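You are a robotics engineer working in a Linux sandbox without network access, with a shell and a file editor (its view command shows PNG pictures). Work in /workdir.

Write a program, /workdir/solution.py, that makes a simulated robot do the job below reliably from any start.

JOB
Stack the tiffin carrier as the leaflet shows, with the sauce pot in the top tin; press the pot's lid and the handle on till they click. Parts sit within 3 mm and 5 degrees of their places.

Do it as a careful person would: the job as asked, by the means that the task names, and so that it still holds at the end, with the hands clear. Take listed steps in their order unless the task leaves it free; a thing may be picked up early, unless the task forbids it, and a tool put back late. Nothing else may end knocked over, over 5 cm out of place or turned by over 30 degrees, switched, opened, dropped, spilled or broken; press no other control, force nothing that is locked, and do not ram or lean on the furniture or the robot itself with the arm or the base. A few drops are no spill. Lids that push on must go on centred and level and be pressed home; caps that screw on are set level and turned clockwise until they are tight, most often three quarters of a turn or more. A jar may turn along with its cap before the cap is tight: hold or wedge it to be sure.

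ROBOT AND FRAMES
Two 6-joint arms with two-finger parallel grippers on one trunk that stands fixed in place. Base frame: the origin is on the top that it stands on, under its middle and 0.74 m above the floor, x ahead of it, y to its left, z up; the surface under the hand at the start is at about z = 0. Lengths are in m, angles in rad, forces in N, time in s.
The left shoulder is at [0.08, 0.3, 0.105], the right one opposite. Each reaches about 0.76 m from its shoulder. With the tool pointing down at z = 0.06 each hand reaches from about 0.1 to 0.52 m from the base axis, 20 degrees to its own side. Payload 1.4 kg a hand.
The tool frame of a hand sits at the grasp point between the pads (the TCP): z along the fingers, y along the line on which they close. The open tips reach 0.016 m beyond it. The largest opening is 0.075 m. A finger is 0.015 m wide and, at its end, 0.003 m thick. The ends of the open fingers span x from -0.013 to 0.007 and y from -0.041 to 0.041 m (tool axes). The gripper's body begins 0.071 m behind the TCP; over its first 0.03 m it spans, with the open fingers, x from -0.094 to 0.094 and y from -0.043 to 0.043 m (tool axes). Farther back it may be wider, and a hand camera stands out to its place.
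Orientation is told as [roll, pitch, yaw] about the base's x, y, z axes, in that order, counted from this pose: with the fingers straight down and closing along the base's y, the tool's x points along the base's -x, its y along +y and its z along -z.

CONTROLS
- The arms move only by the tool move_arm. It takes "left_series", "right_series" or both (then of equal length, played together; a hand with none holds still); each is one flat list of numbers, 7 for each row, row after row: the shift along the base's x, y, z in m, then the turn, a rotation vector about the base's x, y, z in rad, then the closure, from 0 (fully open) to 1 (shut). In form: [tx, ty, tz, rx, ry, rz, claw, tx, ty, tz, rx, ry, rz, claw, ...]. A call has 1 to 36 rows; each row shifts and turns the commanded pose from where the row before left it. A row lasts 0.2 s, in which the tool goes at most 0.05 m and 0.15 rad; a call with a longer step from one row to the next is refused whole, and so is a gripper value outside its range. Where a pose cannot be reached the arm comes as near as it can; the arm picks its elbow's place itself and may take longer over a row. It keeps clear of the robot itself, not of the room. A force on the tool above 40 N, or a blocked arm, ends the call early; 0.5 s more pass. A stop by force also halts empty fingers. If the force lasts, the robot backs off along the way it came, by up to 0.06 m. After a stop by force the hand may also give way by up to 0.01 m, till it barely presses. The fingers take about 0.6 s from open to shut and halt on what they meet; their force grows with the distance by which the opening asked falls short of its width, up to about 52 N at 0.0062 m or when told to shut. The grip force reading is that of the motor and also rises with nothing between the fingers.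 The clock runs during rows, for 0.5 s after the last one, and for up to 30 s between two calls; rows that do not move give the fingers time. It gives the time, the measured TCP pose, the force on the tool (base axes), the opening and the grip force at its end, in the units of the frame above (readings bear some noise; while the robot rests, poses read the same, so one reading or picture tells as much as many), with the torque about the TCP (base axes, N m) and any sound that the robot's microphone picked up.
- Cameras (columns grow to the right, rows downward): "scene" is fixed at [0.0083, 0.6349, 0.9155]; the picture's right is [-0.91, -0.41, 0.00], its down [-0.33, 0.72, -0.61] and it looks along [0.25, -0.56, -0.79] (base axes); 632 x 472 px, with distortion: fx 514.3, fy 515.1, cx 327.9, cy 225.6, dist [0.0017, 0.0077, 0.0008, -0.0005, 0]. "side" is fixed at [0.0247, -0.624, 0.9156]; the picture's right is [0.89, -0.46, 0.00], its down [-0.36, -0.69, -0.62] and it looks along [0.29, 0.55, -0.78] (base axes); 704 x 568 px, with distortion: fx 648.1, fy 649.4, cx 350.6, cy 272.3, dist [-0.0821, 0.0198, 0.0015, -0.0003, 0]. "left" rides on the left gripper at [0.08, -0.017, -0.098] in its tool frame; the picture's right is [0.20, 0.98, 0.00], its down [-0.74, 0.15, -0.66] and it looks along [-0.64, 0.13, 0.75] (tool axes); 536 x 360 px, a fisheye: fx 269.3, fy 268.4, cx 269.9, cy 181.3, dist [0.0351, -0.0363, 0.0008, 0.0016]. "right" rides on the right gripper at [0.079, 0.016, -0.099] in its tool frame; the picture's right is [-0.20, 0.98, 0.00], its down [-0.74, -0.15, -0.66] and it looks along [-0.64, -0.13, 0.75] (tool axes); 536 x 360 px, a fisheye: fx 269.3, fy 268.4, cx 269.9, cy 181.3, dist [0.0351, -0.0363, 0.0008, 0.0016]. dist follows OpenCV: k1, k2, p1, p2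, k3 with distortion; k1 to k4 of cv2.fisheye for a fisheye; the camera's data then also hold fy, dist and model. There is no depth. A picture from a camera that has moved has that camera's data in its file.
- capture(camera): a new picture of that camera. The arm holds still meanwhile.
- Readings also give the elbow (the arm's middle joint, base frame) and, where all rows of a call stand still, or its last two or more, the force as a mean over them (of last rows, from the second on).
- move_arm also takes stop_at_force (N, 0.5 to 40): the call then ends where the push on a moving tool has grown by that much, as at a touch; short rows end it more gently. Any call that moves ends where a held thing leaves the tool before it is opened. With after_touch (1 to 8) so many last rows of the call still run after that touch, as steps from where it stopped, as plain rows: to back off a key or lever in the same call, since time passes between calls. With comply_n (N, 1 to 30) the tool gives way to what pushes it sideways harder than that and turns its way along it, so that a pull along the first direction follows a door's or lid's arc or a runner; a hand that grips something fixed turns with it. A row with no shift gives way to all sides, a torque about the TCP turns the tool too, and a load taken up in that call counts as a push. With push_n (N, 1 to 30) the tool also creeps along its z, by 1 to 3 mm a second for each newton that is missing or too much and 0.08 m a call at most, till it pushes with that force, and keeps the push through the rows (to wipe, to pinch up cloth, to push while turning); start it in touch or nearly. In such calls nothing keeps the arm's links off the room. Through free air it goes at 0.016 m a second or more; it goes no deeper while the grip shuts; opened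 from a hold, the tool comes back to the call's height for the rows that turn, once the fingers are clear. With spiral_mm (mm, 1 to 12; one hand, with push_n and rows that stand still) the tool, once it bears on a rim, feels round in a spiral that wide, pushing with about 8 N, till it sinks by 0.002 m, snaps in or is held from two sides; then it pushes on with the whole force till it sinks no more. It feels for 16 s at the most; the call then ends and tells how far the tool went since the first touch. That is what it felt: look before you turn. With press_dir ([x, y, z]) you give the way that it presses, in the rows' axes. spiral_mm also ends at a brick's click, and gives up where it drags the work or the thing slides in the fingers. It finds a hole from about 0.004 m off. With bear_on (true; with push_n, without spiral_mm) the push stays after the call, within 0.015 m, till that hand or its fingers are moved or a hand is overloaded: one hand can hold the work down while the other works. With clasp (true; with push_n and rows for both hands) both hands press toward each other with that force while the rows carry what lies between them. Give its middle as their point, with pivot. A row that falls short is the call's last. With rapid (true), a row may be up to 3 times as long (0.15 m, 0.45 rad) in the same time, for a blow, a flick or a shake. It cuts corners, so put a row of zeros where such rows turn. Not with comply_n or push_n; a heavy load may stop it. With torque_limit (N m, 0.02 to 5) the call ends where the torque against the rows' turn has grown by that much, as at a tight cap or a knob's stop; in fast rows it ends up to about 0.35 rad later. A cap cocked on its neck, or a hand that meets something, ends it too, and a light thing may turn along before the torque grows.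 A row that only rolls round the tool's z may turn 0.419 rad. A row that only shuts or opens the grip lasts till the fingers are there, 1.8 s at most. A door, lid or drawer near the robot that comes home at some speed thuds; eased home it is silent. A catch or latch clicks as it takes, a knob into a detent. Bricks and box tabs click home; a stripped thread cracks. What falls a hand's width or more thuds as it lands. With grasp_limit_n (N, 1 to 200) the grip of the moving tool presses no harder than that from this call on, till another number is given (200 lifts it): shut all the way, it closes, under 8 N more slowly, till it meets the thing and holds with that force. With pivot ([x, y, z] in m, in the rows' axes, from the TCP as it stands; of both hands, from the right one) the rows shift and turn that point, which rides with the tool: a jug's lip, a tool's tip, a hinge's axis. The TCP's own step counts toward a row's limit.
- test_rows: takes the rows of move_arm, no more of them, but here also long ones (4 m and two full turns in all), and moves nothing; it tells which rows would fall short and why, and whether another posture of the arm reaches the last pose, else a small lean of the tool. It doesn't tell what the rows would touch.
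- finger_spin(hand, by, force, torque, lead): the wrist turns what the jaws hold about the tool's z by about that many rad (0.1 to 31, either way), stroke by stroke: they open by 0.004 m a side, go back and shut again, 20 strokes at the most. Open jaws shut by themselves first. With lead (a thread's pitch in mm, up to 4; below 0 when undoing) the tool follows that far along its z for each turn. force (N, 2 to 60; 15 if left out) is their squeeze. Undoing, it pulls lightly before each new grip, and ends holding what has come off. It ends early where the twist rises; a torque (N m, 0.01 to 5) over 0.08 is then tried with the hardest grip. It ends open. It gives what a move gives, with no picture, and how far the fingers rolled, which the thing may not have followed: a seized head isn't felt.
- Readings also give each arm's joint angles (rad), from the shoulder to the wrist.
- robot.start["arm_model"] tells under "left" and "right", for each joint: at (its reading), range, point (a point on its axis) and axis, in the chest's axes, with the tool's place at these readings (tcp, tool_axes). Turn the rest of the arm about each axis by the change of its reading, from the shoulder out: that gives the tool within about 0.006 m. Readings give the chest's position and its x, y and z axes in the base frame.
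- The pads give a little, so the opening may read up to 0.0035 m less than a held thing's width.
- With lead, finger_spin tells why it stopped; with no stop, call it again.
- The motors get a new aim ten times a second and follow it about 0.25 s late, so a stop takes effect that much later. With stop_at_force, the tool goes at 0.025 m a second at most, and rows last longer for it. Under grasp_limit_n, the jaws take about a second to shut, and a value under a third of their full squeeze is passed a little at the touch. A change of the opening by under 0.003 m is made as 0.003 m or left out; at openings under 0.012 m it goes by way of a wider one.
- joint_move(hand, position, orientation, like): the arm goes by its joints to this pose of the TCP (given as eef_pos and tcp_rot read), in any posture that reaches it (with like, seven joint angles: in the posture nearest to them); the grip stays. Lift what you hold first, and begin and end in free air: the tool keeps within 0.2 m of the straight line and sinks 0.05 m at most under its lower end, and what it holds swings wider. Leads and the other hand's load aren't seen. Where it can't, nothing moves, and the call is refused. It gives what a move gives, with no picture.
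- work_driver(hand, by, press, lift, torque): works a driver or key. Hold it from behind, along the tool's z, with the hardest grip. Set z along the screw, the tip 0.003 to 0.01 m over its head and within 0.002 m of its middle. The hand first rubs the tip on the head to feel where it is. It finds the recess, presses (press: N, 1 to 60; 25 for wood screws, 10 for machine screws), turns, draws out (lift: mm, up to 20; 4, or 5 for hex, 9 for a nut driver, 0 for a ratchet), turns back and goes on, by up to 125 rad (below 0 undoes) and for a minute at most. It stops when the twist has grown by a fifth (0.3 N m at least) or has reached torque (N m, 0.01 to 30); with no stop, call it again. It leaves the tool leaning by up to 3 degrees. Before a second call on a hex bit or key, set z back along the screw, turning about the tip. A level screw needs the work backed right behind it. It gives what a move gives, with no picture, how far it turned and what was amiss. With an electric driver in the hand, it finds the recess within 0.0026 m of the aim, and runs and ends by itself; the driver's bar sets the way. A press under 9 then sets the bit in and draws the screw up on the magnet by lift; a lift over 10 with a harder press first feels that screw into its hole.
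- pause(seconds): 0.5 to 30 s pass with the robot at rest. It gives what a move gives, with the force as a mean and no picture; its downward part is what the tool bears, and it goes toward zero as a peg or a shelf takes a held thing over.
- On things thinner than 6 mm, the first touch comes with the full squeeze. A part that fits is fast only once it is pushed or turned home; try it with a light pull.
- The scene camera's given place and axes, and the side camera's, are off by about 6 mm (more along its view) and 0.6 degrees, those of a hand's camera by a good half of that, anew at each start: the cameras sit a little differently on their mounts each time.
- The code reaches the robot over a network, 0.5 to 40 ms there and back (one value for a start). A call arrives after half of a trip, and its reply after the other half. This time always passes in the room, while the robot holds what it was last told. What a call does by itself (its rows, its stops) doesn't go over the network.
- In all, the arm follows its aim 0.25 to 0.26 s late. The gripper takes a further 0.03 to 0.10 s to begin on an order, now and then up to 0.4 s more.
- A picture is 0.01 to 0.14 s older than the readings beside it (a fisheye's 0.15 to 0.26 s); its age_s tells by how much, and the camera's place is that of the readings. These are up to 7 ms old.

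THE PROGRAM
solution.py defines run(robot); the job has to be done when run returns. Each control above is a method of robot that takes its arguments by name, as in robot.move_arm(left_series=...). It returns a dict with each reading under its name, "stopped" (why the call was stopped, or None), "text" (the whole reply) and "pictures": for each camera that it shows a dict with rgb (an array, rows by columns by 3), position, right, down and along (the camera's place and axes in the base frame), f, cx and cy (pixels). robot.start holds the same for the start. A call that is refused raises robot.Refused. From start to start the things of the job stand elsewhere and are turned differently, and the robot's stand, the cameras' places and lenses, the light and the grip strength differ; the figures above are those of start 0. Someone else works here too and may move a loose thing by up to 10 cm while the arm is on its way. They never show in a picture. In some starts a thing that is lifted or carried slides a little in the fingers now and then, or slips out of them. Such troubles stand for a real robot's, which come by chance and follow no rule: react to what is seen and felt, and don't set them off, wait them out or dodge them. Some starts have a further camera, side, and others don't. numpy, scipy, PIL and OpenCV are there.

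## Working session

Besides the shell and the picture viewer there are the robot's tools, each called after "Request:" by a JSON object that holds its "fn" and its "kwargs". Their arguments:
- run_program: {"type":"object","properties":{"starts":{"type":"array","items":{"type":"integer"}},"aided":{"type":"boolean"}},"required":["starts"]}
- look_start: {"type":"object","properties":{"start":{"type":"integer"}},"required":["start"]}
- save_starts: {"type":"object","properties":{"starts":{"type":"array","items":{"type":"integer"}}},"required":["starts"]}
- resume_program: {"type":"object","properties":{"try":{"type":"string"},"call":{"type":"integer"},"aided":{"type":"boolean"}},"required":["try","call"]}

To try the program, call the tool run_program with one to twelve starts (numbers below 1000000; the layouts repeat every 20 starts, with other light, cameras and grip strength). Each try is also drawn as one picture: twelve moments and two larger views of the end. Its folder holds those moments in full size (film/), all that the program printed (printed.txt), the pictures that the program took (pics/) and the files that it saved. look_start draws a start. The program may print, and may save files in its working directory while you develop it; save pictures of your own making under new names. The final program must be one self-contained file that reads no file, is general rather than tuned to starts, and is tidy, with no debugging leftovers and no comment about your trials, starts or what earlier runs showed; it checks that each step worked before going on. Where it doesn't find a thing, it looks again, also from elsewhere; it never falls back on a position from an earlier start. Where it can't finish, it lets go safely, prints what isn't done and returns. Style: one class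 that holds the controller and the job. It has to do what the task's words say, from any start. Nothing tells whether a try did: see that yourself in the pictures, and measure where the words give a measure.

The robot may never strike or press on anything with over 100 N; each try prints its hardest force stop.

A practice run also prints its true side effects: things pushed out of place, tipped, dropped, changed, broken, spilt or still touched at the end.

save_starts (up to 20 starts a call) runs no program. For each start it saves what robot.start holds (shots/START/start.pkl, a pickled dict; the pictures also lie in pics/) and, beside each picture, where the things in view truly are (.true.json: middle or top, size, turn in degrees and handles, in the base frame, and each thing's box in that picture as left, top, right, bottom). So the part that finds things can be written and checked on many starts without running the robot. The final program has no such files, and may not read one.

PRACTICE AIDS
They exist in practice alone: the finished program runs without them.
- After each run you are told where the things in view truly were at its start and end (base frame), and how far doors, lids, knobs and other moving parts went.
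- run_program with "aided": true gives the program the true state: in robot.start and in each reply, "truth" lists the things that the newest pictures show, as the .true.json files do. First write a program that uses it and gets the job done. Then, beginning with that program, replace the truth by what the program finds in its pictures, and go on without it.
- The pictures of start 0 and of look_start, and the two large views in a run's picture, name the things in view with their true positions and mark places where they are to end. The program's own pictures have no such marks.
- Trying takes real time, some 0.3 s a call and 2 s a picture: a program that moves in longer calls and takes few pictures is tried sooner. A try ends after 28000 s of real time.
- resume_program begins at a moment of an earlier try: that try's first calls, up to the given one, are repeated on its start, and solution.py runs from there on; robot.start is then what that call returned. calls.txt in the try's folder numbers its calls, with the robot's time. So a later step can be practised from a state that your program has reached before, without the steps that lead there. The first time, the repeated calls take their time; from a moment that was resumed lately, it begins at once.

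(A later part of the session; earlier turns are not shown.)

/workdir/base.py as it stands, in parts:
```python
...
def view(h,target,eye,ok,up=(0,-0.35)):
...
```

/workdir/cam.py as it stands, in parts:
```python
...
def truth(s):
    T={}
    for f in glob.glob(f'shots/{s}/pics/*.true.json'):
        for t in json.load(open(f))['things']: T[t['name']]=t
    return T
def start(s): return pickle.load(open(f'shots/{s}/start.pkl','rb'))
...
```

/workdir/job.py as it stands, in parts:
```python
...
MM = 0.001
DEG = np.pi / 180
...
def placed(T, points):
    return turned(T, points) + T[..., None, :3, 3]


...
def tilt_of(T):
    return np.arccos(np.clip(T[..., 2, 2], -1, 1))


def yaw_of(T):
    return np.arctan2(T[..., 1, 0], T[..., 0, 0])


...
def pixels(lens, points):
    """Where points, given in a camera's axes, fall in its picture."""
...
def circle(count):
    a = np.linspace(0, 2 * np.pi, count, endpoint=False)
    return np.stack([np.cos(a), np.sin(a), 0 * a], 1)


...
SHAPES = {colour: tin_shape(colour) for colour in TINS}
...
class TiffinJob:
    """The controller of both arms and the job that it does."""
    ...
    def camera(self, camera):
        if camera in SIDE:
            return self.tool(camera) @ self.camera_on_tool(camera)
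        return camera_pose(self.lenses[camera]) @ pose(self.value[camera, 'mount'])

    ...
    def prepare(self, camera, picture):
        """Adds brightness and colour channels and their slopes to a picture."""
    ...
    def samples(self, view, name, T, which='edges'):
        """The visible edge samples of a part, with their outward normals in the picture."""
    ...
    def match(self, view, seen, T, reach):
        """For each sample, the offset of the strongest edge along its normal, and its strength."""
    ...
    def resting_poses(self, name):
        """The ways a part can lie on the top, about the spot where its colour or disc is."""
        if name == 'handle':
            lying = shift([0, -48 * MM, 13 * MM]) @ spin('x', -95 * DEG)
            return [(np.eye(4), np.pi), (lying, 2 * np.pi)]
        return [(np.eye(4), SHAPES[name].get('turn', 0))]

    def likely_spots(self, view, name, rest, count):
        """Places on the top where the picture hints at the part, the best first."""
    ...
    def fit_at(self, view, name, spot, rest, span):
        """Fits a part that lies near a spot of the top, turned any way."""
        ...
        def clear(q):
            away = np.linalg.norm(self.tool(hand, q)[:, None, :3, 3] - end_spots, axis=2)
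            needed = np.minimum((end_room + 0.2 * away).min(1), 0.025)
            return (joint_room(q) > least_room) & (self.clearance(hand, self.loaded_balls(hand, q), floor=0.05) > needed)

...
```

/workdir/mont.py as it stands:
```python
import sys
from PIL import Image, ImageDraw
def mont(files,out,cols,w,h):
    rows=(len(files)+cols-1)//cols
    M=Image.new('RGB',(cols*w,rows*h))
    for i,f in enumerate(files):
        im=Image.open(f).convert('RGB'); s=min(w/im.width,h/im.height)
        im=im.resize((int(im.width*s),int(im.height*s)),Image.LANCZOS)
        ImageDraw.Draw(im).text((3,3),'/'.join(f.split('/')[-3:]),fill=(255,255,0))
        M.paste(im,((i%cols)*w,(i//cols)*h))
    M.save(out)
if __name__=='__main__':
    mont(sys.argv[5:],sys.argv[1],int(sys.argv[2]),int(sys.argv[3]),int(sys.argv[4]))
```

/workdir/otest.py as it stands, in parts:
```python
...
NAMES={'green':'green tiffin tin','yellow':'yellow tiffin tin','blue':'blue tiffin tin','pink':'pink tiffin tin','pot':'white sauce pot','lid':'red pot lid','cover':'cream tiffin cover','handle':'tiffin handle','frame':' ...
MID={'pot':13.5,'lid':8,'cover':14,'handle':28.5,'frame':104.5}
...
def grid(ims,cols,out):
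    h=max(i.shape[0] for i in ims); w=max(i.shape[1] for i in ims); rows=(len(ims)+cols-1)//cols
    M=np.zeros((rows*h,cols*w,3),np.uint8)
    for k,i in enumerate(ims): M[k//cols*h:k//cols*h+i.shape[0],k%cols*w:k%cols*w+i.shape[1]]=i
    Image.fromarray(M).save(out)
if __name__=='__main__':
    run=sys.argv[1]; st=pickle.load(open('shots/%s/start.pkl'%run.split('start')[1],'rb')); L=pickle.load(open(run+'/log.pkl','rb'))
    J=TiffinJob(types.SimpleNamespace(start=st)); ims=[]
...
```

```bash
cd /workdir && cat runs/008_start14/printed.txt | tail -5; tail -3 runs/008_start14/log.txt; tail -2 runs/008_start14/calls.txt; free -m; for s in 23 68 90 113 136 159; do echo $s; tail -10 runs/008_start$s/log.txt | cut -d' ' -f2- | tr '\n' ';' ; tail -1 runs/008_start$s/log.txt | cut -d' ' -f1; done; grep -h "!" runs/008*/log.txt | cut -c1-250
```

```text
[12|22] PIC 3 left
[12|44]      NEW cover sup 0.97 sh 0.95 e[ 0.6 -7.8 -1.3] t2/0
[12|50]      NEW handle sup 0.79 sh 0.85 e[-3.6 -7.2  6.5] y-1.2 t98/95
11 27.6 s pause
12 27.6 s capture
               total        used        free      shared  buff/cache   available
Mem:            3984         347        3598          13         256        3636
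Swap:              0           0           0
23
green e[18.4 10.1 -0.6] y-0.6 t1/0;yellow e[15.9 12.1  0.3] y-0.1 t7/7;blue e[16.5 11.4 -0.6] y0.3 t0/0;pink e[13.1 12.1  0.9] y0.5 t0/0;handle e[21.9  3.1 -6.2] y-2.8 t93/95;frame e[16.7 12.2 -0.5] y-0.2 t0/0;leaflet e[ 28.  -85.2  -0.9] y-4.7 t4/0 (old);pot e[16.1 12.1 -1.5] t1/0;lid e[18.1  9.  -0.3] t1/0;cover e[15.6 12.7  0. ] t0/0;[42|551]
68
green e[0.6 7.1 1. ] y0.5 t1/0;yellow e[-2.2 10.9 -1.1] y0.8 t2/0;blue e[-0.7  7.3 -0.6] y-0.3 t0/0;pink e[-3.9  6.9 -0.4] y-0.4 t0/0;handle e[-0.3  7.8 -0.5] y0.6 t94/95;frame e[-1.2  8.  -0.5] y0.2 t0/0;leaflet e[-1.   9.   0.2] y0.5 t0/0 (old);pot e[-3.   6.5 -2.8] t1/0;lid e[ 0.8  7.3 -0.9] t1/0;cover e[-2.4  7.7 -0.4] t0/0;[41|554]
90
green e[-9.8 -1.6 -1.3] y-0.1 t1/0;yellow e[-6.  -0.4  0.2] y-0.6 t1/0;blue missing;pink e[-5.9 -4.5 -0.2] y-0.6 t0/0;handle e[-7.  -0.8 -2.9] y-0.6 t0/0;frame e[-7.7 -1.2  0.3] y-0.3 t0/0;leaflet e[-8.  -3.8 -0.2] y-0.5 t0/0 (old);pot e[ 205.9 -613.9   -9.9] t29/0;lid missing;cover e[-6.6 -2.8 -0.5] t0/0;[41|567]
113
green missing;yellow e[-1.9 13.8  0.9] y0.2 t1/0;blue missing;pink e[-2.2 14.4  2.4] y0.3 t1/0;handle e[ 0.2 13.3 -2.7] y0.2 t1/0;frame e[-0.4 13.8 -0.6] y0.2 t0/0;leaflet missing;pot missing;lid e[-0.6 11.  -3.3] t3/0;cover e[-212.9 -222.    26.9] t1/0;[50|593]
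136
green e[-1.2  8.4 -1.5] y0.4 t1/0;yellow e[-1.3  7.8 -0.7] y0.3 t9/9;blue e[-1.7  7.9 -0.8] y-0.2 t9/9;pink e[-1.8  7.5 -0.5] y0.3 t0/0;handle e[-0.3 11.1 -2.7] y0.2 t96/95;frame e[-1.8  7.8 -0.5] y-0.2 t0/0;leaflet e[-1.5  7.7 -0.1] y0.0 t0/0 (old);pot e[-0.8  7.8 -2.7] t1/0;lid e[-2.9  7.7  0.5] t4/0;cover e[-1.7  7.7 -0.6] t0/0;[39|552]
159
green missing;yellow missing;blue missing;pink e[ 7.5 10.1  0.6] y-0.3 t1/0;handle missing;frame e[17.2 13.7  0.2] y-16.0 t4/0;leaflet missing;pot e[ 9.8 12.6 -0.9] t2/0;lid e[-96.9 -48.2  -9.7] t13/0;cover e[ 7.2 11.2 -0.1] t1/0;[42|576]
```

```bash
cd /workdir && cut -d' ' -f2- runs/008_start159/log.txt | head -40; python3 mont.py v/a.png 4 480 322 runs/008_start159/o00[3-9].jpg runs/008_start159/o010.jpg runs/008_start113/o00[3-9].jpg runs/008_start113/o010.jpg
```

```text
PIC 1 scene
PIC 2 side
PIC 3 left
     NEW frame sup 0.91 sh 0.96 e[-6.6  6.1 -0.5] y1.1 t0/0
PIC 4 left
     frame sup 0.91 sh 0.31 sur 4 e[-7.4  5.  -0.5] y0.3 t0/0
     NEW pink sup 0.91 sh 0.65 e[-13.    2.3  -0. ] y0.6 t1/0
     NEW pot sup 0.84 sh 0.81 e[-9.5  4.7 -1.5] t2/0
     NEW cover sup 0.97 sh 0.74 e[-9.9  3.9 -1.2] t1/0
PIC 5 left
     frame sup 0.86 sh 0.54 sur 2 e[-8.1  0.4 -0.5] y-0.4 t0/0
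PIC 6 left
     frame sup 0.92 sh 0.54 sur 7 e[-7.6 -0.7 -0.5] y-0.8 t0/0
     pink sup 0.88 sh 0.82 sur 4 e[-5.9 -2.9  0.4] y-0.3 t1/0
     pot sup 0.97 sh 0.52 sur 4 e[ 0.9  1.8 -0.7] t2/0
     cover sup 0.97 sh 0.80 sur 1 e[-0.9 -0.1 -0.3] t1/0
PIC 7 right
     frame sup 0.86 sh 0.70 sur 95 e[ 8.4 11.7  0.2] y-12.5 t3/0
     pink FAIL e[3.3 6.6 0.5] y-0.5 t1/0
     cover FAIL e[ 2.4  7.7 -0.2] t1/0
PIC 8 right
     NEW lid sup 0.93 sh 0.55 e[-89.  -71.1  -5.5] t15/0
PIC 9 right
     frame FAIL e[10.6 18.9  0.4] y-13.0 t3/0
     pink FAIL e[ 3.7 11.8  0.6] y-0.3 t1/0
     pot FAIL e[ 5.9 14.2 -0.9] t2/0
     cover FAIL e[ 3.6 12.9 -0.1] t1/0
PIC 10 right
     pink FAIL e[ 3.7 11.8  0.6] y-0.3 t1/0
     pot FAIL e[ 5.9 14.2 -0.9] t2/0
     lid sup 0.93 sh 0.56 sur 9 e[-96.9 -48.2  -9.7] t13/0
     cover FAIL e[ 7.2 11.2 -0.1] t1/0
green missing
yellow missing
blue missing
pink e[ 7.5 10.1  0.6] y-0.3 t1/0
handle missing
frame e[17.2 13.7  0.2] y-16.0 t4/0
leaflet missing
pot e[ 9.8 12.6 -0.9] t2/0
```

View /workdir/v/a.png

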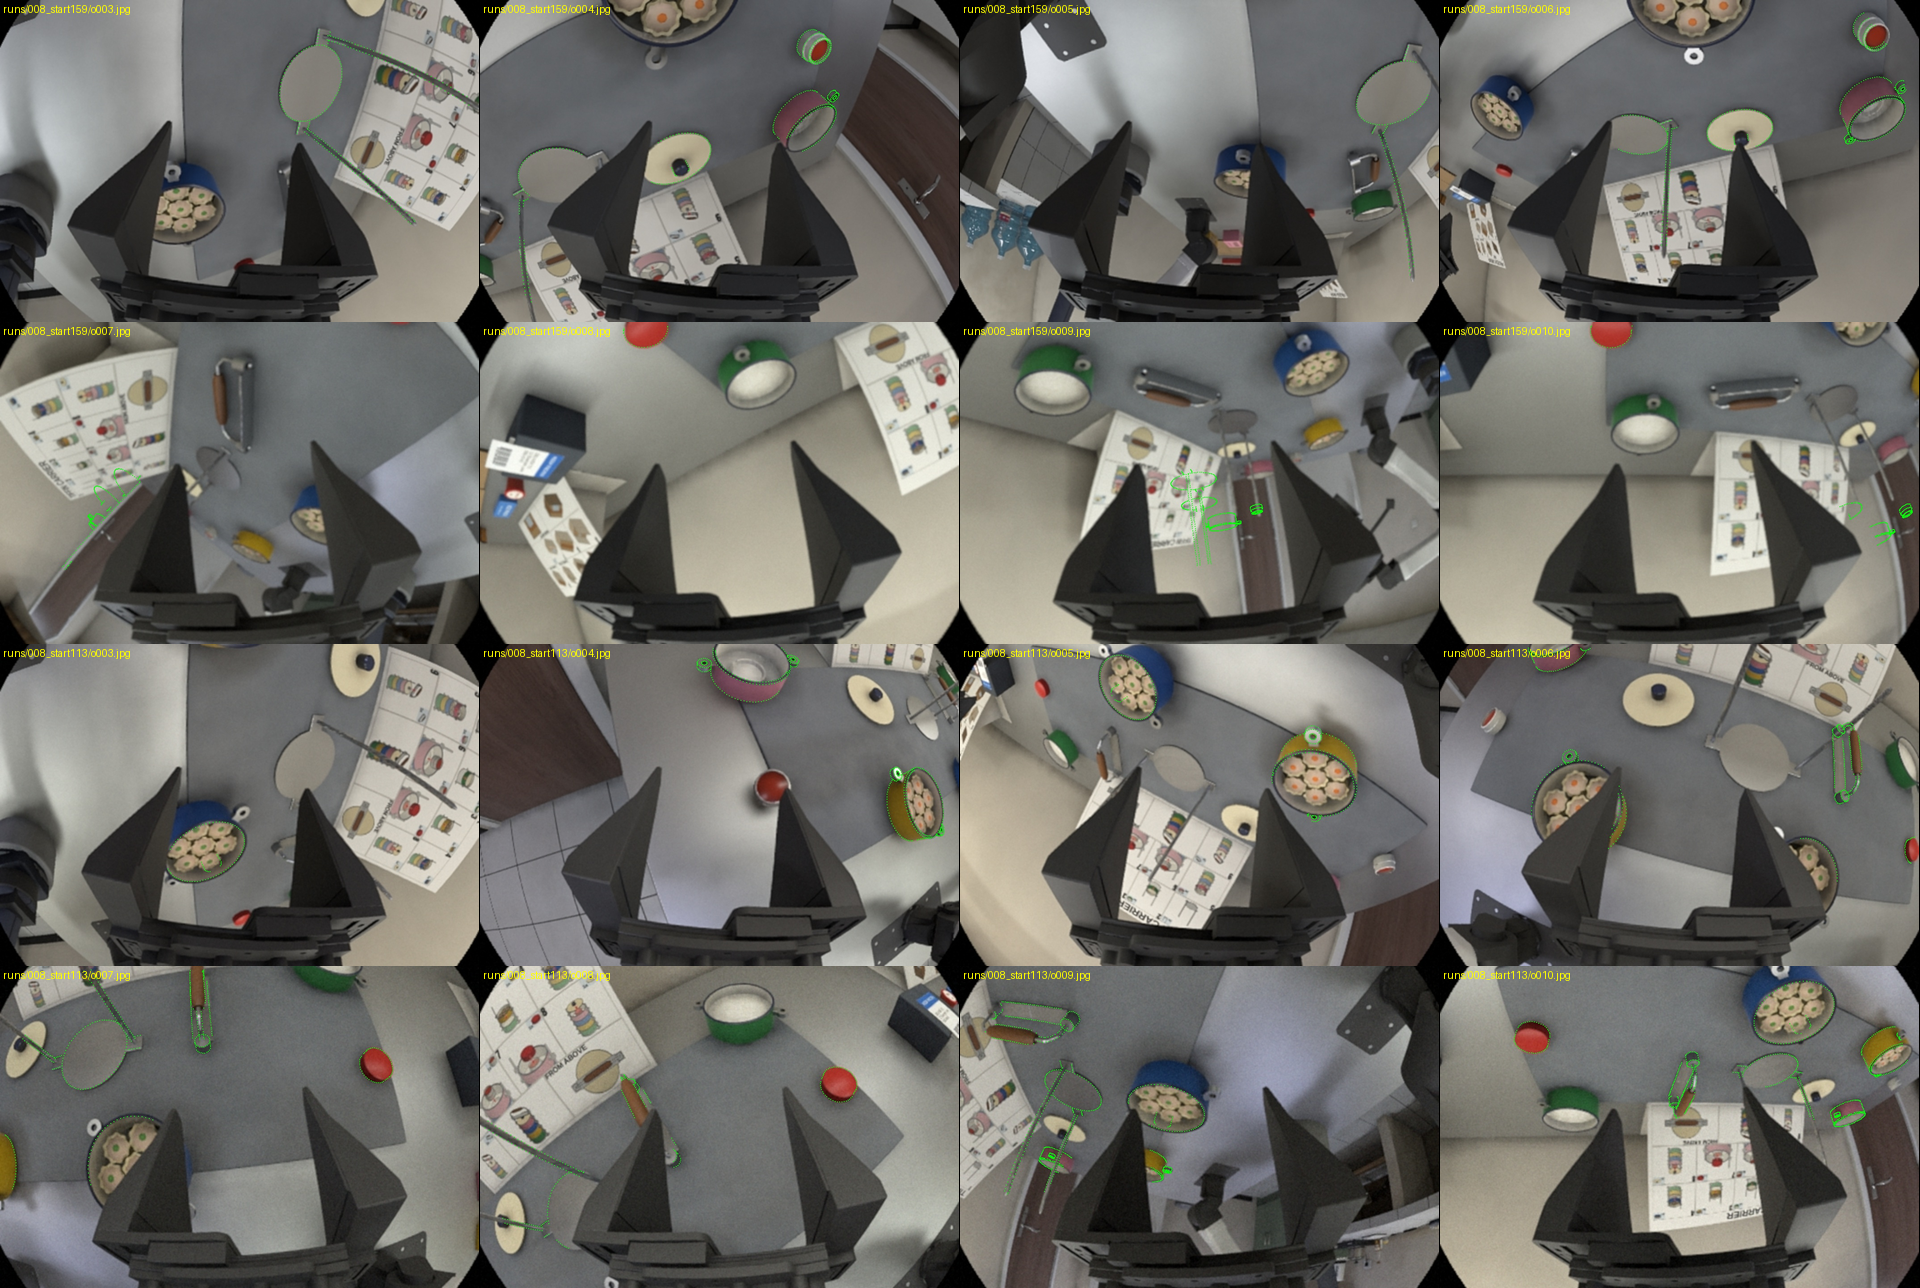

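```bash
cd /workdir && cat > rp.py <<'E'
import sys,pickle,types,glob,time,os
from job import *
import job
from otest import NAMES,MID,grid
_st={}
def load(run,k,fresh=False):
    if run not in _st: _st.clear(); _st[run]=pickle.load(open(run+'/start.pkl','rb'))
    s=pickle.load(open('%s/s%03d.pkl'%(run,k),'rb')); J=TiffinJob(types.SimpleNamespace(start=_st[run]))
    for a,b in s['state'].items():
        if not fresh or a in('posture','opening'): setattr(J,a,b)
    J.reading=s['reading']; J.truth=s['truth']
    return J,J.prepare(s['cam'],dict(s['pic'],rgb=cv2.imdecode(s['png'],1)))
def wrong(J,view,n,fit):
    t=J.truth.get(NAMES[n]); T=J.camera(view['camera'])@fit['pose']
    c=placed(T,np.array([[96.5,0,128] if n=='leaflet' else [0,0,MID.get(n,22.5)]])*MM)[0]
    e=np.linalg.norm(c-t['centre']); y=abs((yaw_of(T)/DEG-t['yaw']+90+(90 if n=='leaflet' else 0))%180-90)*('turn' in SHAPES[n])
    return e,y,abs(tilt_of(T)/DEG-t['tilt'])
def show(J,view,n,T,S=380,label=''):
    seen=J.samples(view,n,T); uv=pixels(view,placed(T,seen['points']))
    m=J.match(view,seen,T,1.5); ok=(np.abs(m[0])<0.9)&(m[1]>0.018)
    c=(uv.min(0)+uv.max(0))/2; r=np.ptp(uv,axis=0).max()/2*1.2+4; k=S/2/r
    im=cv2.warpAffine(view['rgb'],np.array([[k,0,S/2-k*c[0]],[0,k,S/2-k*c[1]]]),(S,S),flags=cv2.INTER_CUBIC)
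    im=(255*(im/255.)**.75).astype(np.uint8)
    for u,o in zip((uv-c)*k+S/2,ok): cv2.circle(im,tuple(int(a) for a in u),1,(0,255,0) if o else (255,0,0),-1)
    cv2.putText(im,label,(2,12),0,.42,(255,255,0),1); return im
E
cat > t.py <<'E'
from rp import *
ims=[]
for run,k,n in [(113,8,'green'),(113,9,'blue'),(113,10,'green'),(113,6,'cover'),(113,6,'frame'),(113,4,'pot'),(159,8,'green'),(159,9,'blue'),(159,9,'handle'),(159,7,'handle'),(159,6,'blue'),(113,3,'frame')]:
    J,v=load('runs/008_start%d'%run,k,True); best=None
    for rest,span in J.resting_poses(n):
        for spot in J.likely_spots(v,n,rest,3):
            f=J.fit_at(v,n,spot,rest,span)
            if f and (best is None or f['support']>best['support']): best=f
    if best: ims.append(show(J,v,n,best['pose'],label='%d %d %s %.2f e%.3f y%.0f t%.0f'%(run,k,n,best['support'],*wrong(J,v,n,best))))
    else: print(run,k,n,'none')
grid(ims,4,'v/a.png')
E
export OMP_NUM_THREADS=1; time python3 t.py
```

```text
real	0m14.135s
user	0m13.072s
sys	0m0.448s
```

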